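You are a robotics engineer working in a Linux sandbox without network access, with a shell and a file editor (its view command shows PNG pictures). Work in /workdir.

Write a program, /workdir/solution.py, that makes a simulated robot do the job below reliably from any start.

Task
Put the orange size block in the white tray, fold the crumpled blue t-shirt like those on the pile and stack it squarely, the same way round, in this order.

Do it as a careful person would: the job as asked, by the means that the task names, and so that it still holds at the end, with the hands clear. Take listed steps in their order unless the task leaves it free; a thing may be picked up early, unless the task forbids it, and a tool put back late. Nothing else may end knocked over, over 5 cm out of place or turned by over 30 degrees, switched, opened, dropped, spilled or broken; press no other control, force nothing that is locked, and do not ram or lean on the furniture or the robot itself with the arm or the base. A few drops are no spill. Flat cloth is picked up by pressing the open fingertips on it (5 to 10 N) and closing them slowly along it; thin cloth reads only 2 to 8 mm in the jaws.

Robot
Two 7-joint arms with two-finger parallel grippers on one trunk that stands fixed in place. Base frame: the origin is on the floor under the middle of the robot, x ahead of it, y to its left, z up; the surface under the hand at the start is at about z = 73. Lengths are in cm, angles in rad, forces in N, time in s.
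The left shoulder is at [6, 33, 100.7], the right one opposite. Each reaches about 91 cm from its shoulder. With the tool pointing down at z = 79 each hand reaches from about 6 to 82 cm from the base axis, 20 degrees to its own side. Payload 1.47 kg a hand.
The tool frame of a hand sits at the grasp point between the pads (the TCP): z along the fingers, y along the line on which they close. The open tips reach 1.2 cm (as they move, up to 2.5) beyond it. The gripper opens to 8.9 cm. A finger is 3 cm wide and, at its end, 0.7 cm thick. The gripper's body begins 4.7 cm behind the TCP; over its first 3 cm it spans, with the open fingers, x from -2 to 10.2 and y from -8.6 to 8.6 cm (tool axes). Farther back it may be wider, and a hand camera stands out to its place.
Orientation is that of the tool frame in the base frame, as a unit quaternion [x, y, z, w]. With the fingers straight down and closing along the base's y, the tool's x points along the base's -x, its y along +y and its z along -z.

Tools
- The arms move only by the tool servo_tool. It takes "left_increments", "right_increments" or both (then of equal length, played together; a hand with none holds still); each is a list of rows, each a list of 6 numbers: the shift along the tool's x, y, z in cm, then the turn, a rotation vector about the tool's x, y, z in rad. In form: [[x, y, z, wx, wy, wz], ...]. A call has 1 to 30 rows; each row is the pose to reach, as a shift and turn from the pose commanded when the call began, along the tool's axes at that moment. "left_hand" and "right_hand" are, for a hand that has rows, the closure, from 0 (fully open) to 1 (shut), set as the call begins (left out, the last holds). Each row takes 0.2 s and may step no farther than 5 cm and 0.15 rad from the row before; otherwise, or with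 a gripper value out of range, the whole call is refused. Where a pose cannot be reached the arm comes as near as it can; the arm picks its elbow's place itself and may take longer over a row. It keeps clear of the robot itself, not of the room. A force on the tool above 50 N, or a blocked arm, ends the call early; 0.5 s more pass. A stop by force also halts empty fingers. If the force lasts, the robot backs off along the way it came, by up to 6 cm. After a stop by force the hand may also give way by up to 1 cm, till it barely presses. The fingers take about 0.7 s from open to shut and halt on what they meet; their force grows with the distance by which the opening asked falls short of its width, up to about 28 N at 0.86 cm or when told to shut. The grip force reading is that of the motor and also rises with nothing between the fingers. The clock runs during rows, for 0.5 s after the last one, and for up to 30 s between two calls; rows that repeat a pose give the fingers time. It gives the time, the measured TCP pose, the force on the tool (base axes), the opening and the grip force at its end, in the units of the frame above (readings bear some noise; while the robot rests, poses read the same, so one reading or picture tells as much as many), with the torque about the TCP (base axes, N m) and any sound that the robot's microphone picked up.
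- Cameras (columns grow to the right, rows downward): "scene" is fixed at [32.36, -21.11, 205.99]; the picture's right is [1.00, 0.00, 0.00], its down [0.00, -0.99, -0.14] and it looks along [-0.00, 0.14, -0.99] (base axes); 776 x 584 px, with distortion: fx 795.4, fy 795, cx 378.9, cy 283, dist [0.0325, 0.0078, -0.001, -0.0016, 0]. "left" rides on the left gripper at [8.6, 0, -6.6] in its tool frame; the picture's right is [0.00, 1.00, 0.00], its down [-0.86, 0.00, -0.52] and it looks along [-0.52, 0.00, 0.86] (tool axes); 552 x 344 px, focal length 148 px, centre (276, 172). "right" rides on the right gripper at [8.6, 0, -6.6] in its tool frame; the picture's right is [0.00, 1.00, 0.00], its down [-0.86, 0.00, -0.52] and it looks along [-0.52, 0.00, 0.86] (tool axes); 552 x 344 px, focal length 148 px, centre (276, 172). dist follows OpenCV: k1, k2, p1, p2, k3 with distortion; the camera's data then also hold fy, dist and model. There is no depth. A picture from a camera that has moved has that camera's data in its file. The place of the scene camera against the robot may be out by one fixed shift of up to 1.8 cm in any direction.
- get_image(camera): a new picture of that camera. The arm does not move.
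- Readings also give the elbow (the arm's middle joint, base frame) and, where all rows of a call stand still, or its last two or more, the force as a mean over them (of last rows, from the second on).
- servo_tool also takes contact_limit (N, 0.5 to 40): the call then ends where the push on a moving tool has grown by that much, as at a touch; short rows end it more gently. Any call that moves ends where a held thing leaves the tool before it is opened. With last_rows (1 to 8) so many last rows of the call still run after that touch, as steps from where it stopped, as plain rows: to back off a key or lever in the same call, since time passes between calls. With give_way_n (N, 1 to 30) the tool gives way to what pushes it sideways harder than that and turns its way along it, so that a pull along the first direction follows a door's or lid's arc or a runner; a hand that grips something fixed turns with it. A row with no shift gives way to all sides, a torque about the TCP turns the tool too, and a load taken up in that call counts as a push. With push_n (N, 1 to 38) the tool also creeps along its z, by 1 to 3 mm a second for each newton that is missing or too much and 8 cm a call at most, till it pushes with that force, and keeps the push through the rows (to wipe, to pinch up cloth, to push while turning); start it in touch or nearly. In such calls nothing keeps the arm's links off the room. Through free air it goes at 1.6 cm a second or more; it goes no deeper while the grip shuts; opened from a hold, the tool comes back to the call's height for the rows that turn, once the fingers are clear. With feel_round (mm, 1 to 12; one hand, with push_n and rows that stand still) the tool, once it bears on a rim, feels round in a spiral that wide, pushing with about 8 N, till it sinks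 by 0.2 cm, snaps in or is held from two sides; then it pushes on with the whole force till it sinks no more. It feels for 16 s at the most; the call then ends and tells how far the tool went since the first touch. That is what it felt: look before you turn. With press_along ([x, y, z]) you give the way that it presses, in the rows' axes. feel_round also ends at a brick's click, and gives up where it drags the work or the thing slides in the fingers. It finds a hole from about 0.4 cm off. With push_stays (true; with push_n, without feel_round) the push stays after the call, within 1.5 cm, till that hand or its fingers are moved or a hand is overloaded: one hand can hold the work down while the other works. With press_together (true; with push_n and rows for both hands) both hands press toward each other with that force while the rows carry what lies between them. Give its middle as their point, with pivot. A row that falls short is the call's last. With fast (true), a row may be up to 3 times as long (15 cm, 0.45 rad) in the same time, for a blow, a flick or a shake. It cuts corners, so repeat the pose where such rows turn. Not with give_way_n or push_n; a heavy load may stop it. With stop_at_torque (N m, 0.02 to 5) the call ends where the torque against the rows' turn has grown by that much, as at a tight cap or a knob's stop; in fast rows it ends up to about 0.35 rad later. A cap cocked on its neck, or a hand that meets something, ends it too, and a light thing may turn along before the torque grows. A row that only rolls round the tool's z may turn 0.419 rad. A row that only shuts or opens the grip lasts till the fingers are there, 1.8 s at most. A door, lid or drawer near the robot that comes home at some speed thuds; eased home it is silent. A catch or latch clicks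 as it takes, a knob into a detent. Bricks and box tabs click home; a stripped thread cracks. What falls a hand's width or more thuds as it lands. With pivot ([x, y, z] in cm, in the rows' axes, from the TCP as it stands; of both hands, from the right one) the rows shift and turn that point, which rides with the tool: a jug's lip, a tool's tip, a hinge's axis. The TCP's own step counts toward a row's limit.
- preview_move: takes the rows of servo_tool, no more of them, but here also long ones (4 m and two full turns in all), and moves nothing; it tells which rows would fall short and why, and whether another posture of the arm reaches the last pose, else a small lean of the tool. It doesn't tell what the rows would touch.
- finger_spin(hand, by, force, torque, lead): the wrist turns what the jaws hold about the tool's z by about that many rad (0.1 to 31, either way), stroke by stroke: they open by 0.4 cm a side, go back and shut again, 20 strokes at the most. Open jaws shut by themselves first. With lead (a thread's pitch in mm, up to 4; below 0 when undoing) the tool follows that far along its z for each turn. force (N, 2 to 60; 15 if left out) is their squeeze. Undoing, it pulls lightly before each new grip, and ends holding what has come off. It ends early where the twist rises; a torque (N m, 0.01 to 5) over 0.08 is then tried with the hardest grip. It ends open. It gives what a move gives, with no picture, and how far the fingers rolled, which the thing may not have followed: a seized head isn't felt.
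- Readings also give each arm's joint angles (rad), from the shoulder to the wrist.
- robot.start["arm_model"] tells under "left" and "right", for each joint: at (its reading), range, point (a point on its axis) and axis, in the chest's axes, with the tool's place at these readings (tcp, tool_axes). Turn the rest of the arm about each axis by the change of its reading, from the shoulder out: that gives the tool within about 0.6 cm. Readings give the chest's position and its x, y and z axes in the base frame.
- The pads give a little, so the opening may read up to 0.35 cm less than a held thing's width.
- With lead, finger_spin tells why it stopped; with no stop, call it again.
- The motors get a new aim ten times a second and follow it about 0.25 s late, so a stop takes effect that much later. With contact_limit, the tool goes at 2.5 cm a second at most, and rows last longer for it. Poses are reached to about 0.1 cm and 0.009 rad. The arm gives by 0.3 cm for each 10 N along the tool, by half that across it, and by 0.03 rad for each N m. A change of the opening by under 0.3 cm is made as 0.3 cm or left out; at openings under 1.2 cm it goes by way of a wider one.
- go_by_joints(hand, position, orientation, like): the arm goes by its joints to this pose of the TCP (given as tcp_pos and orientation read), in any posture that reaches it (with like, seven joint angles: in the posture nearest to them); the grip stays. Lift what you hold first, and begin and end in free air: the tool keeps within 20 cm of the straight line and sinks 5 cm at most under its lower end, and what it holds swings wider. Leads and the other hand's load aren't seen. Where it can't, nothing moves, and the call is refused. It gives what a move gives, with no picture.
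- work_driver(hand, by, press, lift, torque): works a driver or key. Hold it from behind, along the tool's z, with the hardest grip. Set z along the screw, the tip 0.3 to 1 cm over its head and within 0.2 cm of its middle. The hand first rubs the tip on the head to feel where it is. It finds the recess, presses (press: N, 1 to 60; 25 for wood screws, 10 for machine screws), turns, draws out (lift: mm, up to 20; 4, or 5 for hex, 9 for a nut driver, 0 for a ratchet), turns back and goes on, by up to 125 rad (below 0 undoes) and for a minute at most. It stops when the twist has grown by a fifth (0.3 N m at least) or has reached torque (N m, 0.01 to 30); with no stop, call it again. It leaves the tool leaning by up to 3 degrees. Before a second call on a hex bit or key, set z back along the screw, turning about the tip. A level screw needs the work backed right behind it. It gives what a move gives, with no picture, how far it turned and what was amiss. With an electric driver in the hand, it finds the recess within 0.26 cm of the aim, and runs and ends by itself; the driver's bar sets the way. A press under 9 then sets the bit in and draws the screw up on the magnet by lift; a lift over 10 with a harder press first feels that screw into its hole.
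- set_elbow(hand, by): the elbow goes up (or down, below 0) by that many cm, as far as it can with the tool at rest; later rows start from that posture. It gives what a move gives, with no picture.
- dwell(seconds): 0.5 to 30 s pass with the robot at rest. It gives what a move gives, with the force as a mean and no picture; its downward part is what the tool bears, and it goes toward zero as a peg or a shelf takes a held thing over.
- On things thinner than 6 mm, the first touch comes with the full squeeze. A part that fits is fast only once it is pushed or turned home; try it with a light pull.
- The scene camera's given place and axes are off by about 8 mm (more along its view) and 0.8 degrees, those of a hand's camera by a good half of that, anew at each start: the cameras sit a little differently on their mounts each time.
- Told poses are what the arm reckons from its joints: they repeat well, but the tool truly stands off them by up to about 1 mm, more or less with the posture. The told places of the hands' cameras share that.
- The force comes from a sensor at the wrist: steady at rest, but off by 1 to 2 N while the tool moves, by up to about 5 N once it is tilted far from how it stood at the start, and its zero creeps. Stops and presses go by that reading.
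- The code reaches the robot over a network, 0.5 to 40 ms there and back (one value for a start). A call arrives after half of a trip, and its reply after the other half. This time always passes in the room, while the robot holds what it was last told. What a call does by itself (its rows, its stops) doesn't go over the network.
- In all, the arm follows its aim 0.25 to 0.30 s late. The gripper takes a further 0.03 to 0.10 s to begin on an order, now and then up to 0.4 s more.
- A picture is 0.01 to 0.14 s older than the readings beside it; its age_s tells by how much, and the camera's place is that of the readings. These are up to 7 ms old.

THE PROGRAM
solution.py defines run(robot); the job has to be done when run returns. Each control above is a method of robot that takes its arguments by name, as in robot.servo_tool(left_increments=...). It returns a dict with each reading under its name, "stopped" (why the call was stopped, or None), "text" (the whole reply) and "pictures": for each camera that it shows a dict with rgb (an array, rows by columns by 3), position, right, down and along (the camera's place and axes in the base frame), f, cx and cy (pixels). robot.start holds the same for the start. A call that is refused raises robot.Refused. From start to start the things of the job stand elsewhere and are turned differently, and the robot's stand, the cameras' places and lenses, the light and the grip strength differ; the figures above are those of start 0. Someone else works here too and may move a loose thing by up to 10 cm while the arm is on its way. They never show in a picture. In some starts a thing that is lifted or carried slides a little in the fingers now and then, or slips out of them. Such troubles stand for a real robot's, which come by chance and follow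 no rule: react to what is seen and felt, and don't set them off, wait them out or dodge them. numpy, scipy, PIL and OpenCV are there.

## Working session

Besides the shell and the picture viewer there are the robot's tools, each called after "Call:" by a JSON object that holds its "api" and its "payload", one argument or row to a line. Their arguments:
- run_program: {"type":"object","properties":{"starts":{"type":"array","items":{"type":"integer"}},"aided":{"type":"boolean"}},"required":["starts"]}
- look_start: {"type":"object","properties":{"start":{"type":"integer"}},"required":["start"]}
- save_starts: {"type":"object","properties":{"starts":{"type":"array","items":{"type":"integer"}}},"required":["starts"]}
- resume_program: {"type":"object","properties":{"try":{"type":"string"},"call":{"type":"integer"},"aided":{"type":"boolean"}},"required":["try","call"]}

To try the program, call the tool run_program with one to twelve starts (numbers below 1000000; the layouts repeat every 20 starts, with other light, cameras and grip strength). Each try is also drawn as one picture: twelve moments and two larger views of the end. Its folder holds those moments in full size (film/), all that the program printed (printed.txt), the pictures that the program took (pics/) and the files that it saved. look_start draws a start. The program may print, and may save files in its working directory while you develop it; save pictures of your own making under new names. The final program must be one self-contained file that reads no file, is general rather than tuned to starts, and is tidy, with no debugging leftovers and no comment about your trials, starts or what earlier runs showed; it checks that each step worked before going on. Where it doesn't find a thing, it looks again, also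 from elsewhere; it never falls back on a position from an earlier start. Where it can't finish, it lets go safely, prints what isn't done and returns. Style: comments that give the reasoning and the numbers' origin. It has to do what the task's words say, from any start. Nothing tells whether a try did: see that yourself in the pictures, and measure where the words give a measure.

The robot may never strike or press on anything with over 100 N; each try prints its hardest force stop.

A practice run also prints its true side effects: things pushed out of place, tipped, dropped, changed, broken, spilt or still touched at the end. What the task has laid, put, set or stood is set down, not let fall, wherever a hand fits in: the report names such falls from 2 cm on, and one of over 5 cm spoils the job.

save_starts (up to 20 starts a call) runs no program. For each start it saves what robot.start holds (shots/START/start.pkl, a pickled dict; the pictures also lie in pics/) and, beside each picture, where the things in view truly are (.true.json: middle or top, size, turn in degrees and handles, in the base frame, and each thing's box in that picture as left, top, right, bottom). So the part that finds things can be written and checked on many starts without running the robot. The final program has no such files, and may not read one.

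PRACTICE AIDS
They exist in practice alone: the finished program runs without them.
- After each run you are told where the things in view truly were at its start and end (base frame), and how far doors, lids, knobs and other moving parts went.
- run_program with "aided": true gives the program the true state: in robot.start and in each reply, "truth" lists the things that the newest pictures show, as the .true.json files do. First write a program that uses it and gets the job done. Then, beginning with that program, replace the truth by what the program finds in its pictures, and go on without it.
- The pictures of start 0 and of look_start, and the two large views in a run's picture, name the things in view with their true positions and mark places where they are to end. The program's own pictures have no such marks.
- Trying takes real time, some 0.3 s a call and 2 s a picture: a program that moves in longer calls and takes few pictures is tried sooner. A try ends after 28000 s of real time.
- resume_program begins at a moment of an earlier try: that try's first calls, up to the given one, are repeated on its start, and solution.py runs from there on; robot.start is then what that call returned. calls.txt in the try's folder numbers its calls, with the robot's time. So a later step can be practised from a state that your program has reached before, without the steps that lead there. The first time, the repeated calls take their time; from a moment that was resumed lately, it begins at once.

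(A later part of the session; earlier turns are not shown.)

View /workdir/dev/a.png

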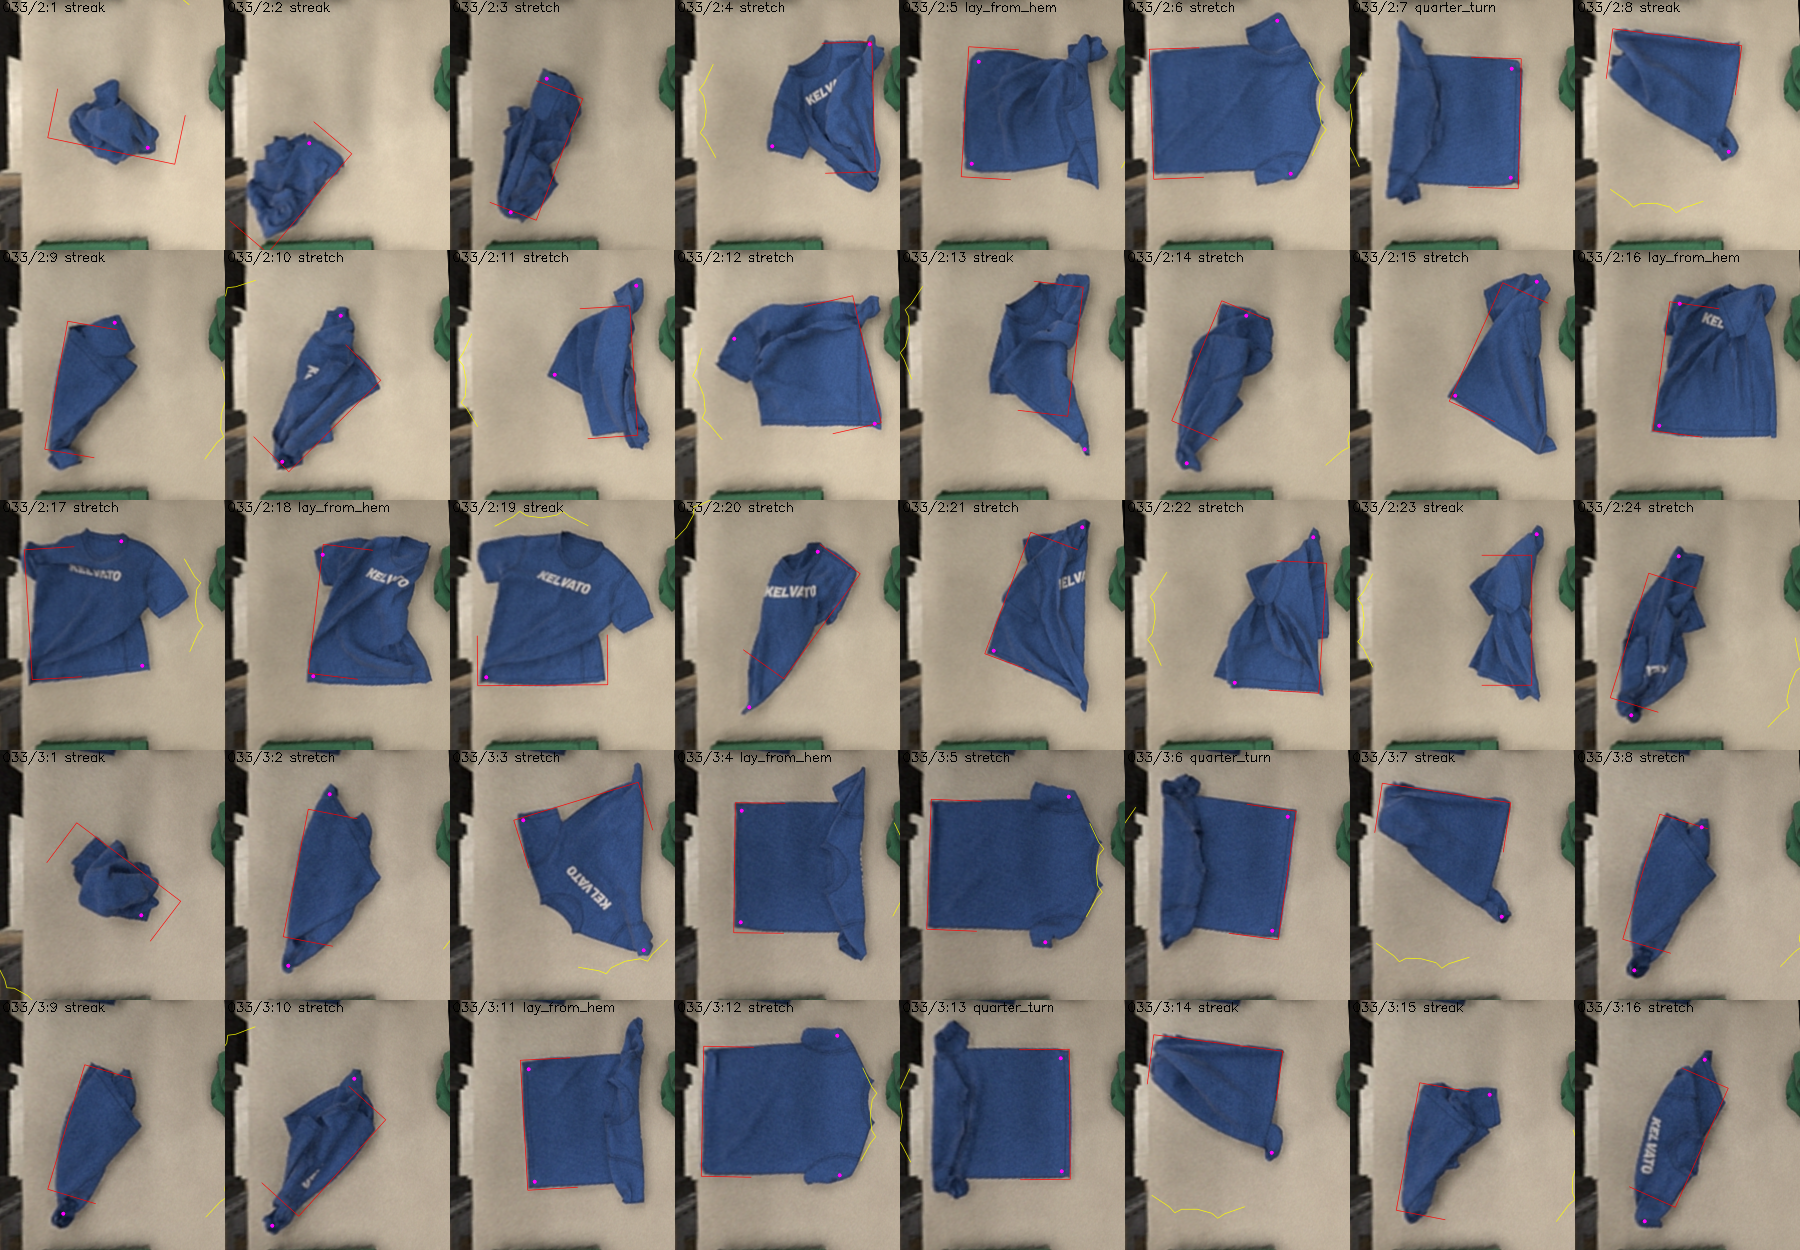

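```bash
cd /workdir; wc -l dev/main.py; sed -n 1,420p dev/main.py
```

```text
853 dev/main.py
"""Put the size block in the tray, then fold the crumpled t-shirt and stack it on the pile.

The shirt is shaken out by hanging it from points of its outline and laying it down again, until
it lies flat, face up, with its collar away from the robot like those on the pile. Each side is
folded under by lifting the crease until the side hangs down, and laying it back. The strip is then
lifted by its middle and laid on the pile, which folds the hem's half under in the same way.
Lengths are in cm, angles in degrees.
"""
from contextlib import suppress

import cv2
import numpy as np
from scipy.ndimage import gaussian_filter1d, map_coordinates
from scipy.optimize import least_squares
from scipy.spatial.transform import Rotation

TABLE = 73.0
SHOULDER = {'left': np.array([6., 33., 100.7]), 'right': np.array([6., -33., 100.7])}
MIRROR = {'left': 1, 'right': -1}  # the right arm's joints count the other way round
TIP = 2.5            # nearly shut fingertips stand this far beyond the TCP
OPENING = 8.9
MIDDLE = -30.        # y of the middle of the bare table, between the two piles
NEAR, FAR = 25., 71.  # x of the table's near edge and of the end of its bare part
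LEFT = 21.           # y of the table's left edge
PATIENCE = 560.      # s after which no new handling of the shirt is begun

# The shirt's pattern, measured flat: (way from the neck points towards the hem, way sideways).
LENGTH, HALF_WIDTH = 43.5, 16.25
NECKLINE = [(1.3, 7), (0, 5.4), (1.1, 3.8), (1.6, 0), (1.1, -3.8), (0, -5.4), (1.3, -7)]
SHOULDERS = [(3.7, 11.7), *NECKLINE, (3.7, -11.7)]
HEM = [(31, -HALF_WIDTH), (LENGTH, -HALF_WIDTH), (LENGTH, HALF_WIDTH), (31, HALF_WIDTH)]
# A shirt of the pile, in the same coordinates.
FOLDED_LENGTH, FOLDED_HALF_WIDTH, FOLDED_HEIGHT = 22.9, 9.45, 2.1
PILE_TOP = TABLE + 2 * FOLDED_HEIGHT
FOLDED = [(FOLDED_LENGTH, -FOLDED_HALF_WIDTH), (FOLDED_LENGTH, FOLDED_HALF_WIDTH),
          (2.5, FOLDED_HALF_WIDTH), *NECKLINE, (2.5, -FOLDED_HALF_WIDTH), (FOLDED_LENGTH - 1, -FOLDED_HALF_WIDTH)]
BLOCK_SIZE, BLOCK_HEIGHT = (7., 3.5), 2.8
TRAY_SIZE, TRAY_HEIGHT = (20., 10.), 2.2


class Setback(Exception):
    """A step did not work; the caller looks again and goes on from what it sees."""


def unit(angle):
    return np.array([np.cos(np.radians(angle)), np.sin(np.radians(angle))])


def heading(vector):
    return np.degrees(np.arctan2(vector[1], vector[0]))


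def wrap(angle, period=360.):
    return (angle + period / 2) % period - period / 2


def norm(vector):
    return np.linalg.norm(vector, axis=-1)


def aside(attempt):
    """How far to move a camera for another look."""
    return 5 * unit(120 * attempt) * (attempt > 0)


# ---------------------------------------------------------------------------------------- arms
# A hand's stance is [x, y, z of the fingertips, facing, lean x, lean y]. Facing is the heading of
# the camera's side, so the fingers close across it; lean (rad) is where the fingers point.

def bearing(hand, point):
    return heading(np.asarray(point[:2]) - SHOULDER[hand][:2])


def tool_axes(facing, lean):
    turn = Rotation.from_rotvec([lean[1], -lean[0], 0]) * Rotation.from_euler('z', facing, degrees=True)
    return turn.as_matrix() @ np.diag([1., -1., -1.])


def stance(hand, tip, facing, tilt=0., level=False):
    """The stance whose fingers tilt towards the camera's side as asked, and lean further only as far as
    reach demands; level keeps both fingertips equally high."""
    way = bearing(hand, tip)
    if level:
        way = facing if np.cos(np.radians(facing - way)) > 0 else facing + 180
    for angle in np.radians(np.arange(0, 82, 2)):
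        lean = angle * unit(way) + np.radians(tilt) * unit(facing)
        along = tool_axes(facing, lean)[:, 2]
        # The wrist joint lies 24.7 behind the TCP and 7.6 off its axis; 62 leaves the elbow bent.
        gap = SHOULDER[hand] - (np.asarray(tip) - (TIP + 24.7) * along)
        if np.hypot(gap @ along, norm(np.cross(gap, along)) - 7.6) < 62:
            break
    # The lowest corner of the gripper's body must stay above the table.
    if tip[2] + (tool_axes(facing, lean) @ [10.2, 0, -4.7 - TIP])[2] < TABLE + 1.5:
        raise Setback(f'the {hand} hand cannot reach there')
    # A leaning finger meets the table with its edge, which lies lower than its middle.
    return np.array([*tip[:2], tip[2] + 1.2 * np.sin(norm(lean)), facing, *lean])


class Hands:
    REST = {'left': (38., 28., 101.), 'right': (52., MIDDLE - 1, 110.5)}
    POSTURE = {'left': [.5, -.6, -.3, 2.3, -.1, 1.3, .1], 'right': [0, 0, .1, 1.6, 0, 1.6, 0]}

    def __init__(self, robot):
        self.robot, self.now = robot, robot.start
        self.setbacks = (Setback, robot.Refused)

    def pose(self, hand):
        return np.array(self.now[hand + '_tcp_pos']), Rotation.from_quat(self.now[hand + '_orientation']).as_matrix()

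    def stance(self, hand):
        tcp, axes = self.pose(hand)
        along = axes[:, 2]
        lean = unit(heading(along)) * np.arccos(min(1, -along[2]))
        facing = -heading(tool_axes(0, lean).T @ axes[:, 0])
        # The last joint tells which way round the wrist is wound.
        wound = bearing(hand, tcp) + MIRROR[hand] * np.degrees(self.now[hand + '_joint angles'][6])
        return np.array([*(tcp + TIP * along), wound + wrap(facing - wound), *lean])

    def gap(self, hand):
        return self.now[hand + '_finger_gap']

    def raised(self, hand, by):
        return self.stance(hand) + [0, 0, by, 0, 0, 0]

    def move(self, paths, step=4.5, gap=None, **options):
        """Take the hands together through their lists of stances; gap sets the jaws at the outset."""
        rows = {hand: [self.stance(hand)] for hand in paths}
        for goals in zip(*paths.values()):
            ways = [goal - rows[hand][-1] for hand, goal in zip(paths, goals)]
            turns = [np.hypot(np.radians(way[3]), norm(way[4:])) for way in ways]
            count = int(np.ceil(max(*(norm(way[:3]) / step for way in ways), max(turns) / .135, 1e-6)))
            for hand, goal in zip(paths, goals):
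                rows[hand] += list(np.linspace(rows[hand][-1], goal, count + 1)[1:])
        for first in range(1, len(rows[hand]), 30):
            order = dict(options)
            for hand in paths:
                tcp, axes = self.pose(hand)
                order[hand + '_increments'] = increments = []
                for row in rows[hand][first:first + 30]:
                    goal = tool_axes(row[3], row[4:])
                    shift = axes.T @ (row[:3] - TIP * goal[:, 2] - tcp)
                    increments.append([*shift.tolist(), *Rotation.from_matrix(axes.T @ goal).as_rotvec().tolist()])
                if gap is not None:
                    order[hand + '_hand'] = 1 - gap / OPENING
            self.now = self.robot.servo_tool(**order)
            if 'contact_limit' in options:
                continue
            if self.now['stopped']:
                raise Setback(self.now['stopped'])
            for hand in paths:
                if norm(self.stance(hand)[:3] - rows[hand][first:first + 30][-1][:3]) > 2.5:
                    raise Setback(f'the {hand} arm fell short')

    def jaws(self, hands, gap, rows=1, **options):
        for hand in hands:
            options.update({hand + '_increments': [[0.] * 6] * rows, hand + '_hand': 1 - gap / OPENING})
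        self.now = self.robot.servo_tool(**options)

    def resting(self, hand):
        return stance(hand, self.REST[hand], bearing(hand, self.REST[hand]))

    def unwind(self, hand):
        """Go to rest by the joints, elbow up and wrist in the middle of its range."""
        rest = self.resting(hand)
        axes = tool_axes(rest[3], rest[4:])
        self.now = self.robot.go_by_joints(
            hand=hand, position=(rest[:3] - TIP * axes[:, 2]).tolist(),
            orientation=Rotation.from_matrix(axes).as_quat().tolist(),
            like=self.POSTURE[hand])

    def withdraw(self):
        """Both hands to rest, straight up at first; the right camera then overlooks the table."""
        paths = {}
        for hand in SHOULDER:
            here, rest = self.stance(hand), self.resting(hand)
            if norm(here[:3] - rest[:3]) > 2 or abs(here[3] - rest[3]) > 5:
                paths[hand] = [self.raised(hand, np.clip(TABLE + 12 - here[2], 0, 9)), rest]
        if paths:
            self.move(paths)
        # Left to itself an elbow drifts inwards from move to move, until the arms are in each other's way.
        for hand in paths:
            if abs(self.now[hand + '_joint angles'][2]) > .85:
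                self.unwind(hand)

    def put_down(self):
        """Bring shut hands down to the bare table. They keep their distance, and rise to leave the pile."""
        poses = {hand: self.stance(hand) for hand in SHOULDER if self.gap(hand) < 1.5}
        shift = -14 - max(pose[1] for pose in poses.values())
        way = [(0, 36), (shift, 36), (shift, 4)] if shift < -8 else [(0, 4)]
        self.move({hand: [stance(hand, [x, y + sideways, TABLE + height], facing, min(0, np.degrees(unit(facing) @ lean)))
                          for sideways, height in way] for hand, (x, y, _, facing, *lean) in poses.items()})

    def let_go(self):
        """Put down any cloth that is still held, open, and come to rest in a known posture."""
        with suppress(*self.setbacks):
            if any(.05 < self.gap(hand) < 1.5 and self.stance(hand)[2] > TABLE + 4 for hand in SHOULDER):
                self.put_down()
        self.jaws(SHOULDER, 4.)
        with suppress(*self.setbacks):
            self.withdraw()
        for hand in SHOULDER:
            with suppress(*self.setbacks):
                self.unwind(hand)

    def look(self, hand):
        return self.robot.get_image(camera=hand)['pictures'][hand]

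    def pinch(self, spots, gap=3.5, surface=TABLE, thickness=.7):
        """Pinch up cloth at spots, {hand: (xy, facing, tilt)}: press with 7 N and shut while pressing."""
        over = {hand: stance(hand, [*xy, surface + thickness], *turn, level=True) for hand, (xy, *turn) in spots.items()}
        self.move({hand: [goal + [0, 0, 9, 0, 0, 0], goal] for hand, goal in over.items()}, gap=gap)
        # The tool goes no deeper while the jaws shut, so the push has to be there beforehand.
        for _ in range(4):
            self.jaws(spots, gap, rows=3, push_n=7)
            if all(-self.pose(hand)[1][:, 2] @ self.now[hand + '_force'] > 5 for hand in spots):
                break
        self.jaws(spots, 0, rows=2, push_n=7)
        self.check_hold(spots)

    def check_hold(self, hands):
        # Empty jaws read 0, a single layer reads 0.1 or more.
        for hand in hands:
            if self.gap(hand) < .05:
                raise Setback(f'the {hand} hand holds no cloth')

    def carry(self, paths, step=4.):
        self.move(paths, step, gap=0)
        self.check_hold(paths)


# -------------------------------------------------------------------------------------- seeing

class TopView:
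    """A hand camera's picture, redrawn as a map of the level z, in colours relative to the table's."""
    CELL = .25
    X, Y = np.meshgrid(np.arange(10, 95, CELL), np.arange(-75, 35, CELL))

    def __init__(self, picture, z):
        ray = np.stack([self.X, self.Y, np.full_like(self.X, z)], -1) - picture['position']
        depth = np.maximum(ray @ np.array(picture['along']), .1)
        column = picture['cx'] + picture['f'] * (ray @ np.array(picture['right'])) / depth - .5
        row = picture['cy'] + picture['f'] * (ray @ np.array(picture['down'])) / depth - .5
        self.rgb = cv2.remap(picture['rgb'], column.astype(np.float32), row.astype(np.float32), cv2.INTER_CUBIC)
        colour = cv2.GaussianBlur(self.rgb.astype(np.float32), (0, 0), .7) + 5
        # Most of what is bright and pale in front of the robot is the table.
        pale = (colour.min(-1) > 70) & (colour.max(-1) < 1.5 * colour.min(-1))
        pale &= (self.X > NEAR) & (self.X < 85) & (self.Y < LEFT)
        if pale.sum() < 200:
            raise Setback('the table is not in view')
        self.red, self.green, self.blue = np.moveaxis(colour / np.median(colour[pale], 0), -1, 0)
        # Log of blue over red: 0 on the table, 0.1 on the tray, 0.95 on the shirts, -1.5 on the block.
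        self.tint = np.log(self.blue / self.red)
        self.cloth = (self.tint > .33) & (self.blue > 1.18 * self.green) & (self.blue > .2)

    @classmethod
    def place(cls, cells):
        return np.asarray(cells) * cls.CELL + [cls.X[0, 0], cls.Y[0, 0]]

    @classmethod
    def cell(cls, points):
        return (np.asarray(points) - [cls.X[0, 0], cls.Y[0, 0]]) / cls.CELL

    @classmethod
    def within(cls, frame, along, across):
        """Mask of the cells that lie in the given ranges of a frame's coordinates."""
        u, v = np.moveaxis(frame.local(np.stack([cls.X, cls.Y], -1)), -1, 0)
        return (u > along[0]) & (u < along[1]) & (v > across[0]) & (v < across[1])

    def find_print(self, frame):
        """The middle of the white print in the frame's coordinates, or None if it does not show. It lies on
        the chest, 9 to 16 from the neck, and covers some 25 square cm."""
        chest = self.within(frame, (8, 17), (-6.5, 6.5))
        white = chest & (self.red > 1.8 * np.percentile(self.red[chest], 40))
        if white.sum() * self.CELL ** 2 < 6:
            return None
        return frame.local([self.X[white].mean(), self.Y[white].mean()])


class Frame:
    """Where a pattern lies on the table, and how far (rms) the outline strays from it."""

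    def __init__(self, origin, angle, misfit=0.):
        self.origin, self.angle, self.misfit = np.asarray(origin, float), wrap(angle), misfit
        self.axes = np.array([unit(angle), unit(angle + 90)])

    def world(self, points):
        return self.origin + np.asarray(points) @ self.axes

    def local(self, points):
        return (np.asarray(points) - self.origin) @ self.axes.T


def resample(points, step):
    points = np.asarray(points, float)
    way = np.r_[0, np.cumsum(norm(np.diff(points, axis=0)))]
    return np.stack([np.interp(np.arange(0, way[-1], step), way, axis) for axis in points.T], -1)


class Patch:
    """The largest patch of a mask, with its outline in anticlockwise steps of 0.5 cm."""
    STEP = .5

    def __init__(self, mask, name, least_area):
        mask = cv2.morphologyEx(mask.astype(np.uint8), cv2.MORPH_OPEN, np.ones((2, 2), np.uint8), anchor=(0, 0))
        contours = cv2.findContours(mask, cv2.RETR_EXTERNAL, cv2.CHAIN_APPROX_NONE)[0]
        contour = max(contours, key=cv2.contourArea, default=np.zeros((1, 1, 2), np.int32))
        self.area = cv2.contourArea(contour) * TopView.CELL ** 2
        if self.area < least_area:
            raise Setback(f'the {name} is not in view')
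        if cv2.contourArea(contour, oriented=True) < 0:
            contour = contour[::-1]
        filled = cv2.drawContours(np.zeros_like(mask), [contour], -1, 1, -1)
        self.points = TopView.place(np.argwhere(filled)[:, ::-1])
        self.middle = self.points.mean(0)
        line = gaussian_filter1d(TopView.place(contour[:, 0]), 1, axis=0, mode='wrap')
        self.outline = resample(np.vstack([line, line[:1]]), self.STEP)
        depth = [cv2.distanceTransform(m, cv2.DIST_L2, cv2.DIST_MASK_PRECISE) for m in (filled, 1 - filled)]
        self.depths = cv2.GaussianBlur(depth[0] - depth[1], (0, 0), .8) * TopView.CELL

    def depth(self, points):
        """How far points lie inside the outline."""
        return map_coordinates(self.depths, TopView.cell(points).T[::-1], order=1, mode='nearest')

    def refine(self, frame, *patterns):
        model = np.vstack([resample(pattern, self.STEP) for pattern in patterns])
        best = least_squares(lambda p: self.depth(Frame(p[:2], p[2]).world(model)), [*frame.origin, frame.angle],
                             loss='soft_l1', f_scale=.4, x_scale=[1, 1, 5], max_nfev=25)
        return Frame(best.x[:2], best.x[2], np.sqrt(np.mean(best.fun ** 2)))

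    def matches(self, pattern, count=4):
        """The frames in which a stretch of the outline follows the pattern, the best first."""
        model = resample(pattern, self.STEP) @ [1, 1j]
        line = self.outline @ [1, 1j]
        starts = np.arange(len(line))
        stretches = line[(starts[:, None] + np.arange(len(model))) % len(line)]
        middles = stretches.mean(1)
        turns = np.exp(1j * np.angle((stretches - middles[:, None]) @ np.conj(model - model.mean())))
        origins = middles - turns * model.mean()
        errors = np.mean(abs(stretches - origins[:, None] - turns[:, None] * model) ** 2, 1)
        dips = starts[(errors <= np.roll(errors, 1)) & (errors < np.roll(errors, -1))]
        frames = [self.refine(Frame([origins[i].real, origins[i].imag], np.angle(turns[i], deg=True)), pattern)
                  for i in dips[np.argsort(errors[dips])][:count]]
        return sorted(frames, key=lambda frame: frame.misfit)

    def farthest(self, way, near=None, radius=4.):
        """The point of the outline that lies farthest along a direction, if asked only near a point."""
        line = self.outline
        if near is not None:
            distance = norm(line - near)
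            line = line[distance < max(radius, distance.min() + 1)]
        return line[np.argmax(line @ way)]

    def ends(self):
        """The point of the outline farthest from the middle, and the one farthest from that."""
        first = self.outline[np.argmax(norm(self.outline - self.middle))]
        return first, self.outline[np.argmax(norm(self.outline - first))]

    def inside(self, point, radius=3.):
        """The middle of the cloth round a point of the outline: near the edge, and safely on the cloth."""
        return self.points[norm(self.points - point) < radius].mean(0)

    def edge(self, frame, along, side):
        """How far the patch reaches to one side of a frame's axis, at some way along it."""
        local = frame.local(self.points)
        # The band is wider than the print's letters, which leave a notch where they reach the edge.
        band = local[abs(local[:, 0] - along) < 2.25, 1]
        if not len(band):
            raise Setback('the shirt is shorter than it should be')
        return np.percentile(side * band, 99.5) + TopView.CELL / 2


def find_block(view):
    """The orange patch whose size is nearest the block's; glare pales it, so its colour is judged loosely."""
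    orange = (view.tint < -.25) & (view.red > .45) & (view.red > 1.15 * view.green)
    best = (3., None)
    for contour in cv2.findContours(orange.astype(np.uint8), cv2.RETR_EXTERNAL, cv2.CHAIN_APPROX_NONE)[0]:
        middle, size, angle = cv2.minAreaRect(view.place(contour[:, 0]).astype(np.float32))
        error = norm(np.sort(size)[::-1] - BLOCK_SIZE)
        if error < best[0] and middle[0] > NEAR - 3:
            best = (error, Frame(middle, angle if size[0] > size[1] else angle + 90))
    if best[1] is None:
        raise Setback('the orange block is not in view')
    return best[1]


def find_tray(view):
    """The rectangle of the tray's size that covers the most white and has the most table round it."""
    visible = (view.blue > .55) & (abs(view.tint - .05) < .15) & (view.X > NEAR) & (view.Y < LEFT)
    white = np.where(visible, np.clip((view.tint - .05) * 20, -1, 1), 0).astype(np.float32)
    white[(view.blue < .95) & (white > 0)] = 0
    u, v = np.meshgrid(*[np.arange(-56, 57) * view.CELL] * 2)
    best = (0, None)
    for angle in range(0, 180, 4):
        outside = (abs(Frame([0, 0], angle).local(np.stack([u, v], -1))) - np.array(TRAY_SIZE) / 2).max(-1)
        kernel = np.where(outside < 0, 1., -1. * (outside < 1.5)) * view.CELL ** 2
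        score = cv2.filter2D(white, -1, kernel.astype(np.float32), borderType=cv2.BORDER_CONSTANT)
        _, top, _, cell = cv2.minMaxLoc(score)
        if top > best[0]:
            best = (top, Frame(view.place(cell), angle))
    if best[0] < 60:
        raise Setback('the white tray is not in view')
    return best[1]


# ----------------------------------------------------------------------------------------- job

class Job:
    def __init__(self, robot):
        self.hands = Hands(robot)
        self.pile = None
        self.on_pile = False
        self.laid = None
        self.random = np.random.default_rng(0)

    # ---- the block

    def overlook_pile(self, attempt=0):
        """A picture of the pile and the tray from the left hand, from a new place on each attempt."""
        self.hands.move({'left': [self.hands.raised('left', 4), stance('left', [*([38, 8] + aside(attempt)), 105], -150)]})
        return self.hands.look('left')
```

```bash
cd /workdir; sed -n 420,860p dev/main.py
```

```text
        return self.hands.look('left')

    def locate_block(self, picture):
        """The block's frame and the height of what it lies on: the pile if cloth surrounds it."""
        view = TopView(picture, PILE_TOP + BLOCK_HEIGHT)
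        block = find_block(view)
        if view.cloth[view.within(block, (-5, 5), (-3.5, 3.5))].mean() > .15:
            return block, PILE_TOP
        return find_block(TopView(picture, TABLE + BLOCK_HEIGHT)), TABLE

    def block_in_tray(self, picture):
        tray = find_tray(TopView(picture, TABLE + TRAY_HEIGHT))
        along, across = abs(tray.local(self.locate_block(picture)[0].origin))
        return along < 6.5 and across < 3

    def move_block(self, picture):
        hands = self.hands
        block, surface = self.locate_block(picture)
        tray = find_tray(TopView(picture, TABLE + TRAY_HEIGHT))
        # Things get moved while the arm travels, so hover and look until the block lies where expected.
        for _ in range(5):
            facing = -90 + wrap(block.angle + 90, 180)
            hands.move({'left': [stance('left', [*block.origin, surface + 9], facing)]}, gap=6.5)
            aim = block
            block, surface = self.locate_block(hands.look('left'))
            if norm(block.origin - aim.origin) < 1.2 and abs(wrap(block.angle - aim.angle, 180)) < 8:
                break
        else:
            raise Setback('the block does not lie still')
        # At this opening the tips end 0.5 short of where they are when shut, so they just clear the surface.
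        hands.move({'left': [stance('left', [*block.origin, surface + height], facing) for height in (4, .6)]}, 2.5)
        hands.jaws(['left'], 0)
        if not 2.8 < hands.gap('left') < 4.2:
            raise Setback('the block is not between the jaws')
        # Carry it just clear of the pile and the rim, in case it slips.
        height = max(surface, TABLE + TRAY_HEIGHT) + 1.8
        hands.move({'left': [hands.raised('left', height - surface - .6)]}, 2)
        for _ in range(4):
            facing = -90 + wrap(tray.angle + 90, 180)
            hands.move({'left': [stance('left', [*tray.origin, height], facing)]}, 3.5)
            aim, tray = tray, find_tray(TopView(hands.look('left'), TABLE + TRAY_HEIGHT))
            note('tray', aim.origin, tray.origin, tray.angle)
            if (abs(aim.local(tray.origin)) < (4, 1.5)).all():
                break
        else:
            raise Setback('the tray does not stand still')
        if hands.gap('left') < 2.8:
            raise Setback('the block slipped out')
        hands.move({'left': [stance('left', [*aim.origin, TABLE + 2.2], facing)]}, 1.5)
        hands.move({'left': [hands.raised('left', -2.2)]}, .3, contact_limit=3)
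        hands.jaws(['left'], 5.2)
        hands.move({'left': [hands.raised('left', 8)]}, 3)

    def put_block_in_tray(self):
        picture = self.hands.look('left')
        for attempt in range(6):
            try:
                if self.block_in_tray(picture):
                    return True
                self.move_block(picture)
                picture = self.overlook_pile()
            except self.hands.setbacks as setback:
                note('SETBACK', setback)
                with suppress(*self.hands.setbacks):
                    self.put_block_down()
                    picture = self.overlook_pile(attempt + 1)
        return False

    def put_block_down(self):
        hands = self.hands
        if hands.stance('left')[2] < TABLE + 10:
            if hands.now['left_finger_force'] > 5 and hands.gap('left') > 2:
                hands.move({'left': [hands.raised('left', -7)]}, .4, contact_limit=3)
            hands.jaws(['left'], 6.5)
            hands.move({'left': [hands.raised('left', 6)]})

    # ---- looking at the shirts

    def view_pile(self, z, attempt=0):
        """The pile from above, seen by the camera that also sees the shirt, so that its errors cancel."""
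        spot = np.array([36., 4.]) if self.pile is None else self.pile.world([12, 0]) - [4, 0]
        self.hands.withdraw()
        self.hands.move({'right': [stance('right', [*(spot + aside(attempt)), 107], 0)]})
        view = TopView(self.hands.look('right'), z)
        return view, Patch(view.cloth & (view.Y > spot[1] - 22), 'pile', 300)

    def locate_pile(self):
        for attempt in range(4):
            try:
                view, patch = self.view_pile(PILE_TOP - 1, attempt)
            except Setback:
                continue
            frames = [frame for frame in patch.matches(FOLDED) if abs(frame.angle) > 135 and frame.misfit < 1.2]
            if frames:
                self.pile = frames[0]
                note('pile', self.pile.origin, self.pile.angle, self.pile.misfit, TopView(self.hands.look('right'), PILE_TOP).find_print(self.pile), view=view, lines=[self.pile.world(FOLDED)])
                return
        raise Setback('the pile is not in view')

    def beside_pile(self):
        """The y at which the bare table begins: the lower shirt sticks out up to 2.5 under the upper one."""
        return self.pile.world([FOLDED_LENGTH / 2, 0])[1] - FOLDED_HALF_WIDTH - 2.5

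    def survey(self):
        """A map of the table from the right hand's resting place, or from nearby, and the shirt in it."""
        self.hands.withdraw()
        for attempt in range(4):
            if attempt:
                self.hands.move({'right': [self.hands.resting('right') + [*aside(attempt), 0, 0, 0, 0]]})
            try:
                view = TopView(self.hands.look('right'), TABLE + .4)
                pile = (view.X < self.pile.origin[0] + 2) & (view.Y > self.beside_pile())
                return view, Patch(view.cloth & ~pile, 'shirt', 60)
            except Setback:
                continue
        raise Setback('the shirt is not in view')

    # ---- spreading the shirt

    def streak(self, spot, facing, surface=TABLE):
        """Hang the shirt from one point and draw it out across the table: the far end is then a corner."""
        own = bearing('right', spot)
        facing = own + wrap(facing - own, 180)
        self.hands.pinch({'right': (spot, facing)}, 4, surface, 1.2)
        # No two points of the shirt lie more than 49 apart.
        start, end = np.array([57., -11.]), np.array([37., -53.])
        path = [self.hands.raised('right', 12), stance('right', [*(spot + start) / 2, TABLE + 45], 20),
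                stance('right', [*start, TABLE + 51], 20), stance('right', [*start, TABLE + 48], 20),
                stance('right', [*(start + end) / 2, TABLE + 25], 20), stance('right', [*end, TABLE + 2.5], 20)]
        self.hands.carry({'right': path}, 4.5)
        self.hands.jaws(['right'], 4)

    @staticmethod
    def reaches(left, right):
        """Whether the left hand reaches its point and the arms stay 11 apart, seen from above."""
        arm = np.linspace(SHOULDER['right'][:2], right, 30)
        other = np.linspace(SHOULDER['left'][:2], left, 30)
        return norm(left - SHOULDER['left'][:2]) < 82 and norm(arm[:, None] - other).min() > 11

    def share(self, points):
        """Two points in the order in which the left and the right hand can take them, if they can."""
        pairs = sorted([points, points[::-1]], key=lambda pair: -pair[0][1])
        return next((pair for pair in pairs if self.reaches(*pair)), None)

    def hold(self, left, right, drop, end_turn=-90.):
        """Pinch two points and hang the shirt from them. Returns a function that gives both stances for
        the middle of the hands, their height and the heading from the left hand to the right one."""
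        span, turn = norm(right - left), -90 + wrap(heading(right - left) + 90)
        # The jaws close across the line between the hands. The left camera faces the right hand, which lets
        # that arm lean far; the right one faces it too unless that would wind up the wrist or is too tight.
        back = 180 if span > 26 and max(turn, end_turn) < -50 or turn < -130 else 0
        # Far out, the left hand has to face nearly the way it leans.
        own = bearing('left', left)
        skew = np.clip(turn, own - 17, own + 17) - turn if norm(left - SHOULDER['left'][:2]) > 64 else 0
        skew *= turn > -150
        self.hands.pinch({'left': (left, turn + skew), 'right': (right, turn + back)})

        def both(middle, height, turn, skew=0.):
            half = unit(turn) * span / 2
            return (stance('left', [*(middle - half), TABLE + height], turn + skew),
                    stance('right', [*(middle + half), TABLE + height], turn + back))

        start, goal = (left + right) / 2, np.array([44., MIDDLE + 3])
        self.follow([both(start, 10, turn, skew)] +
                    [both(start + f * (goal - start), 10 + f * (drop - 5), turn + f * (end_turn - turn), (1 - f) * skew)
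                     for f in (.33, .67, 1)])
        return both

    def follow(self, pairs, step=4.):
        self.hands.carry({'left': [pair[0] for pair in pairs], 'right': [pair[1] for pair in pairs]}, step)

    def lay(self, left, right, drop, start, way):
        """Hang the shirt from two points and lay it from x = start, away from the robot (way 1) or towards
        it (-1). The hands sink as fast as they go on, so the cloth is neither dragged nor doubled."""
        both = self.hold(left, right, drop)
        heights = [drop + 4, drop + 1, *np.linspace(drop - 1, 2.5, 5), 1.2]
        ways = [0, 0, *np.linspace(2.5, drop - .5, 5), drop + 1.5]
        self.follow([both(np.array([start + way * x, MIDDLE]), height, -90) for x, height in zip(ways, heights)])
        self.hands.jaws(SHOULDER, 4)
        return np.array([start + way * ways[-1], MIDDLE])

    # Each of the next three notes where the hands let go, headed the way in which the hem is to be expected.

    def stretch(self, left, right, way):
        # Between points as far apart as the sleeves' ends the shirt hangs only 32 deep.
        drop = np.interp(norm(left - right), (32, 43), (LENGTH - 4, 32))
        self.laid = Frame(self.lay(left, right, drop, (NEAR + FAR) / 2 - way * (drop + 1.5) / 2, way), 90 + 90 * way)

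    def lay_from_hem(self, left, right):
        self.laid = Frame(self.lay(left, right, LENGTH - 2, FAR - .3, -1), 180)

    def quarter_turn(self, left, right):
        """Half of the way of a far hem to the near side. The hands cannot cross, so they put it down on the
        left, nearly along x, where either hand reaches either corner and they can change places."""
        both = self.hold(left, right, LENGTH - 2, end_turn=-45)
        way = [(-27, 42, -45), (-30, 30, -45), (-29, 17, -40), (-19, 5, -15), (-13, 1.2, -10)]
        self.follow([both(np.array([44, y]), height, turn) for y, height, turn in way])
        self.hands.jaws(SHOULDER, 4)
        self.laid = Frame([44, -13], 80)

    def find_hem(self, shirt):
        """The shirt's frame as its hem gives it. Where one is expected, a corner may be tucked under."""
        if shirt.area < 700:
            return None
        if self.laid:
            beyond = self.laid.local(shirt.outline)[:, 0].max()
            hem = shirt.refine(Frame(self.laid.world([beyond - LENGTH, 0]), self.laid.angle), HEM)
            if hem.misfit < 1.7 and abs(wrap(hem.angle - self.laid.angle)) < 10:
                return hem
        hem = shirt.matches(HEM)[0]
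        return hem if hem.misfit < .6 else None

    @staticmethod
    def hem_spots(shirt, hem):
        return [shirt.inside(shirt.farthest(hem.axes.T @ (1, side), hem.world([LENGTH, side * HALF_WIDTH])), 3.7)
                for side in (-1, 1)]

    def side_spots(self, shirt):
        """Two corners that lie opposite have been laid down, so a third one sticks out at the side. With
        the farther of the two it makes a side of the shirt, mostly the one from sleeve to sleeve."""
        aside = self.laid.local(shirt.outline)[:, 0]
        tips = [shirt.farthest(self.laid.axes.T @ (-.7, side)) for side in (1, -1)]
        pairs = [(point, tip) for point in shirt.outline[aside > .8 * aside.max()] for tip in tips]
        return [shirt.inside(point) for point in max(pairs, key=lambda pair: norm(pair[0] - pair[1]))]

    @staticmethod
    def flat_frame(shirt, hem):
        """The shirt's frame if the hem is whole, the neck lies where it belongs and both sleeves are out."""
        neck = shirt.refine(hem, SHOULDERS)
        along, across = hem.local(neck.origin)
        frame = Frame(neck.origin, heading(hem.world([LENGTH, 0]) - neck.origin))
        sideways = frame.local(shirt.outline)[:, 1]
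        note('flat?', neck.misfit, hem.misfit, along, across, neck.origin, neck.angle, hem.angle, sideways.max(), sideways.min())
        if neck.misfit < .45 and hem.misfit < .8 and -2 < along < 3.5 and abs(across) < 3 \
                and min(sideways.max(), -sideways.min()) > HALF_WIDTH + 2:
            return frame
        return None

    @staticmethod
    def sleeve_spots(shirt, hem):
        return [shirt.inside(shirt.farthest(hem.axes.T @ (-.4, side))) for side in (1, -1)]

    def next_move(self, view, shirt, done):
        """The name of the move that brings the shirt nearer to lying flat, and its arguments.

        The rim of cloth beyond a pinch stays doubled back if the shirt turns over in the hands. It falls
        out of a sleeve but stays in a hem, so the shirt is only ever turned over by its sleeves."""
        hem = self.find_hem(shirt)
        if hem:
            corners, sleeves = self.hem_spots(shirt, hem), self.share(self.sleeve_spots(shirt, hem))
            face_up = view.find_print(hem) is not None
            flat = done[-1] == 'lay_from_hem' and face_up and self.flat_frame(shirt, hem)
            if flat:
                return 'flat', flat
            if done[-12:].count('lay_from_hem') > 3 and 'streak' not in done[-12:] or done[-2:] == ['setback'] * 2:
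                return None
            if done[-1] == 'lay_from_hem':
                return sleeves and ('stretch', *sleeves, 1 if face_up else -1)
            if self.reaches(*corners):
                return 'lay_from_hem', *corners
            if self.reaches(*corners[::-1]):
                return 'quarter_turn', *corners[::-1]
            return sleeves and ('stretch', *sleeves, 1)
        if done[-1] == 'streak':
            ends = shirt.ends()
            # Opposite corners lie 43 to 49 apart; if a second streak is no longer, a shorter one has to do.
            long = norm(ends[0] - ends[1]) > (36 if done[-2] == 'streak' else 42)
            spots = long and self.share([shirt.inside(end, 3.5) for end in ends])
            return spots and ('stretch', *spots, 1)
        if done[-1] == 'stretch' and done[-3:] != ['stretch'] * 3:
            spots = self.share(self.side_spots(shirt))
            return spots and ('stretch', *spots, 1)
        return None

    def fresh_start(self, shirt, done):
        """Where to take the shirt for a streak. After a streak that is its free end, on the left."""
        ends = shirt.ends()
        tip = max(ends, key=lambda end: end[1]) if done[-1] == 'streak' else ends[0]
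        if done[-3:] == ['streak'] * 3 or done[-2:] == ['setback'] * 2:
            tip = shirt.farthest(unit(self.random.uniform(0, 360)))
        # A rounded fold rolls away from under the fingers, so after a miss they go farther in.
        return 'streak', shirt.inside(tip, 7 if done[-1] == 'setback' else 3), heading(tip - shirt.inside(tip, 9))

    def spread(self):
        """Handle the shirt until it lies flat, face up, collar far. Returns its frame."""
        done, self.laid = ['start'], None
        done = _S.pop('done', done)  # dev
        while True:
            view, shirt = self.survey()
            name, *arguments = self.next_move(view, shirt, done) or self.fresh_start(shirt, done)
            hem = self.find_hem(shirt) or shirt.matches(HEM)[0]; note('spread', name, f'hem {hem.misfit:.2f} ends {norm(np.subtract(*shirt.ends())):.1f} area {shirt.area:.0f}', view=view, lines=[hem.world(SHOULDERS), hem.world(HEM)], marks=[m for m in arguments if isinstance(m, np.ndarray)])  # dev
            if name == 'flat':
                return arguments[0]
            if self.out_of_time():
                raise Setback('the shirt would not lie flat')
            self.laid = None
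            try:
                getattr(self, name)(*arguments)
                done.append(name)
            except self.hands.setbacks as setback:
                note('SETBACK', setback)
                self.hands.let_go()
                done.append('setback')

    # ---- folding

    def track(self, frame, *sides):
        """Look again and follow the shirt by its neck and by those sides that are not folded yet."""
        view, shirt = self.survey()
        seams = [[(24, side * HALF_WIDTH), (40, side * HALF_WIDTH)] for side in sides]
        found = shirt.refine(frame, NECKLINE, *seams)
        note('track', found.origin, found.angle, found.misfit, view=view, lines=[found.world(NECKLINE)])
        if found.misfit > .6 or norm(found.origin - frame.origin) > 5:
            raise Setback('the collar is out of place')
        return shirt, found if sides else Frame(found.origin, frame.angle)

    def tuck(self, shirt, frame, goal, crease, way):
        """Fold one side under: pinch both ends of the crease, lift it till the side hangs down, and lay it
        back. The way gives (cm outward of the crease's place in the goal frame, height)."""
        side = np.sign(crease)
        hem = min(frame.local(shirt.points)[:, 0].max() - 2.4, frame.origin[0] - 29.5)
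        # The jaws close across the crease, so that the pinched pleat is a part of it. The right camera
        # keeps away from the far things, as far as its wrist turns.
        ends, facing = {'left': (hem, crease - .4 * side), 'right': (4.9, crease)}, {'left': 0, 'right': 163}
        self.hands.pinch({hand: (frame.world(ends[hand]), facing[hand]) for hand in SHOULDER})
        # Without a sleeve the hem's end needs less room. With that and a lean the left wrist clears the right arm.
        share = {'left': .8, 'right': 1}
        paths = {hand: [self.hands.raised(hand, 3) + [*(-2 * side * frame.axes[1]), 0, 0, 0, 0]] +
                       [stance(hand, [*goal.world(np.add(ends[hand], (0, side * out * share[hand]))),
                                      TABLE + height * share[hand]], facing[hand]) for out, height in way]
                 for hand in SHOULDER}
        if side < 0:
            for step, lean in zip(paths['left'], (8, 25, 25, 20, 15, 10, 10)):
                step[5] -= np.radians(lean)
        self.hands.carry(paths, 2.5)
        self.hands.jaws(SHOULDER, 3.5)

    @staticmethod
    def check_edge(shirt, frame, side):
        """A folded side has to run straight, about as far from the middle as those of the pile."""
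        edge = np.array([shirt.edge(frame, along, side) for along in range(6, 41, 3)])
        note('edge', side, edge)
        if abs(edge - FOLDED_HALF_WIDTH).max() > 2.6:
            raise Setback('a side is not folded under')

    def fold_sides(self, frame):
        """Fold both sides under. The first fold also draws the shirt to where both hands reach the second."""
        shirt, frame = self.track(frame, 1, -1)
        goal = Frame([70., min(-18.3, self.beside_pile() - 12)], 180)
        self.tuck(shirt, frame, goal, -9., [(-15.3, 17.5), (-14.5, 17.5), (-9, 9), (-4, 4.5), (-1.5, 2.5), (0, 1.5)])
        shirt, frame = self.track(goal, 1)
        self.check_edge(shirt, frame, -1)
        # Nothing draws the second fold tight, and it comes to lie 1 short of its pinches.
        self.tuck(shirt, frame, frame, 10.1, [(-8, 10), (-14.5, 14), (-15, 13.5), (-11, 8.5), (-7, 4.5), (-3, 2.5), (.5, 1.5)])
        return frame

    def stack(self, frame):
        """Lift the strip by the line of its last fold and lay it on the pile, from the collar's end on."""
        self.locate_pile()
        shirt, frame = self.track(frame)
        for side in (-1, 1):
            self.check_edge(shirt, frame, side)
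        # Pinched near the edges, the hanging sleeves would swing the side folds open. So the hands
        # work close together, over the sleeves' weight, and lean apart to make room for each other.
        fold, span, tilt = FOLDED_LENGTH + .4, 9., -13
        middle = (shirt.edge(frame, fold, 1) - shirt.edge(frame, fold, -1)) / 2

        def both(frame, along, across, z):
            return [stance(hand, [*frame.world([along, across - MIRROR[hand] * span / 2]), z],
                           wrap(frame.angle - MIRROR[hand] * 90), tilt) for hand in SHOULDER]

        self.hands.pinch({hand: (spot[:2], spot[3], tilt) for hand, spot in zip(SHOULDER, both(frame, fold, middle, TABLE))},
                         4, thickness=1.5)
        # Going towards the collar peels that half off the table without dragging the sleeves.
        self.follow([both(frame, fold - 5, middle, TABLE + 13), both(frame, fold - 12, middle, TABLE + 25)], 3)
        self.on_pile = True
        self.follow([both(self.pile, -1, 0, PILE_TOP + 24.5)], 3)
        way = ((-1, 22), (2.5, 19.5), (9.5, 13.3), (17, 6), (21, 3), (22, 2))
        self.follow([both(self.pile, along, 0, PILE_TOP + height) for along, height in way], 2.5)
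        self.hands.jaws(SHOULDER, 3.5)

    def check_stack(self):
        """The print has to show where the pile's did, and no edge may stand out beyond the pile's."""
        view, patch = self.view_pile(PILE_TOP + 1.5)
        along, across = self.pile.local(patch.outline).T
        beyond = max(-along.min(), along.max() - FOLDED_LENGTH, abs(across).max() - FOLDED_HALF_WIDTH)
        chest = TopView(self.hands.look('right'), PILE_TOP + 3).find_print(self.pile)
        note('result', along.min(), along.max(), across.min(), across.max(), chest, view=view, lines=[self.pile.world(FOLDED)])
        if beyond > 2.5 or chest is None or abs(chest - (11.9, 0)).max() > 2.5:
            raise Setback('the shirt does not lie squarely on the pile')

    def take_off_pile(self):
        """Draw a shirt that lies badly on the pile back to the table, unless a part of it is there already."""
        try:
            self.survey()
        except Setback:
            self.streak(self.pile.world([FOLDED_LENGTH / 2, 0] + aside(self.random.integers(4))), 0, PILE_TOP + 1.5)
        self.on_pile = False

    def out_of_time(self):
        return self.hands.now['time_s'] > PATIENCE

    def fold_and_stack(self):
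        """Returns what went wrong in the last attempt, or None when the shirt is stacked."""
        while True:
            try:
                if self.on_pile:
                    self.take_off_pile()
                if self.pile is None:
                    self.hands.unwind('right')
                    self.locate_pile()
                self.stack(self.fold_sides(self.spread()))
                self.check_stack()
                self.hands.withdraw()
                return None
            except self.hands.setbacks as setback:
                note('SETBACK', setback)
                self.hands.let_go()
                if self.out_of_time():
                    return setback

    def do(self):
        """Returns what is left undone, if anything."""
        if not self.put_block_in_tray():
            self.hands.let_go()
            return 'the block is not in the tray, and the shirt is not folded'
        setback = self.fold_and_stack()
        return setback and f'the shirt is not neatly stacked: {setback}'


def run(robot):
    left_over = Job(robot).do()
    if left_over:
        print('Not done:', left_over)
```

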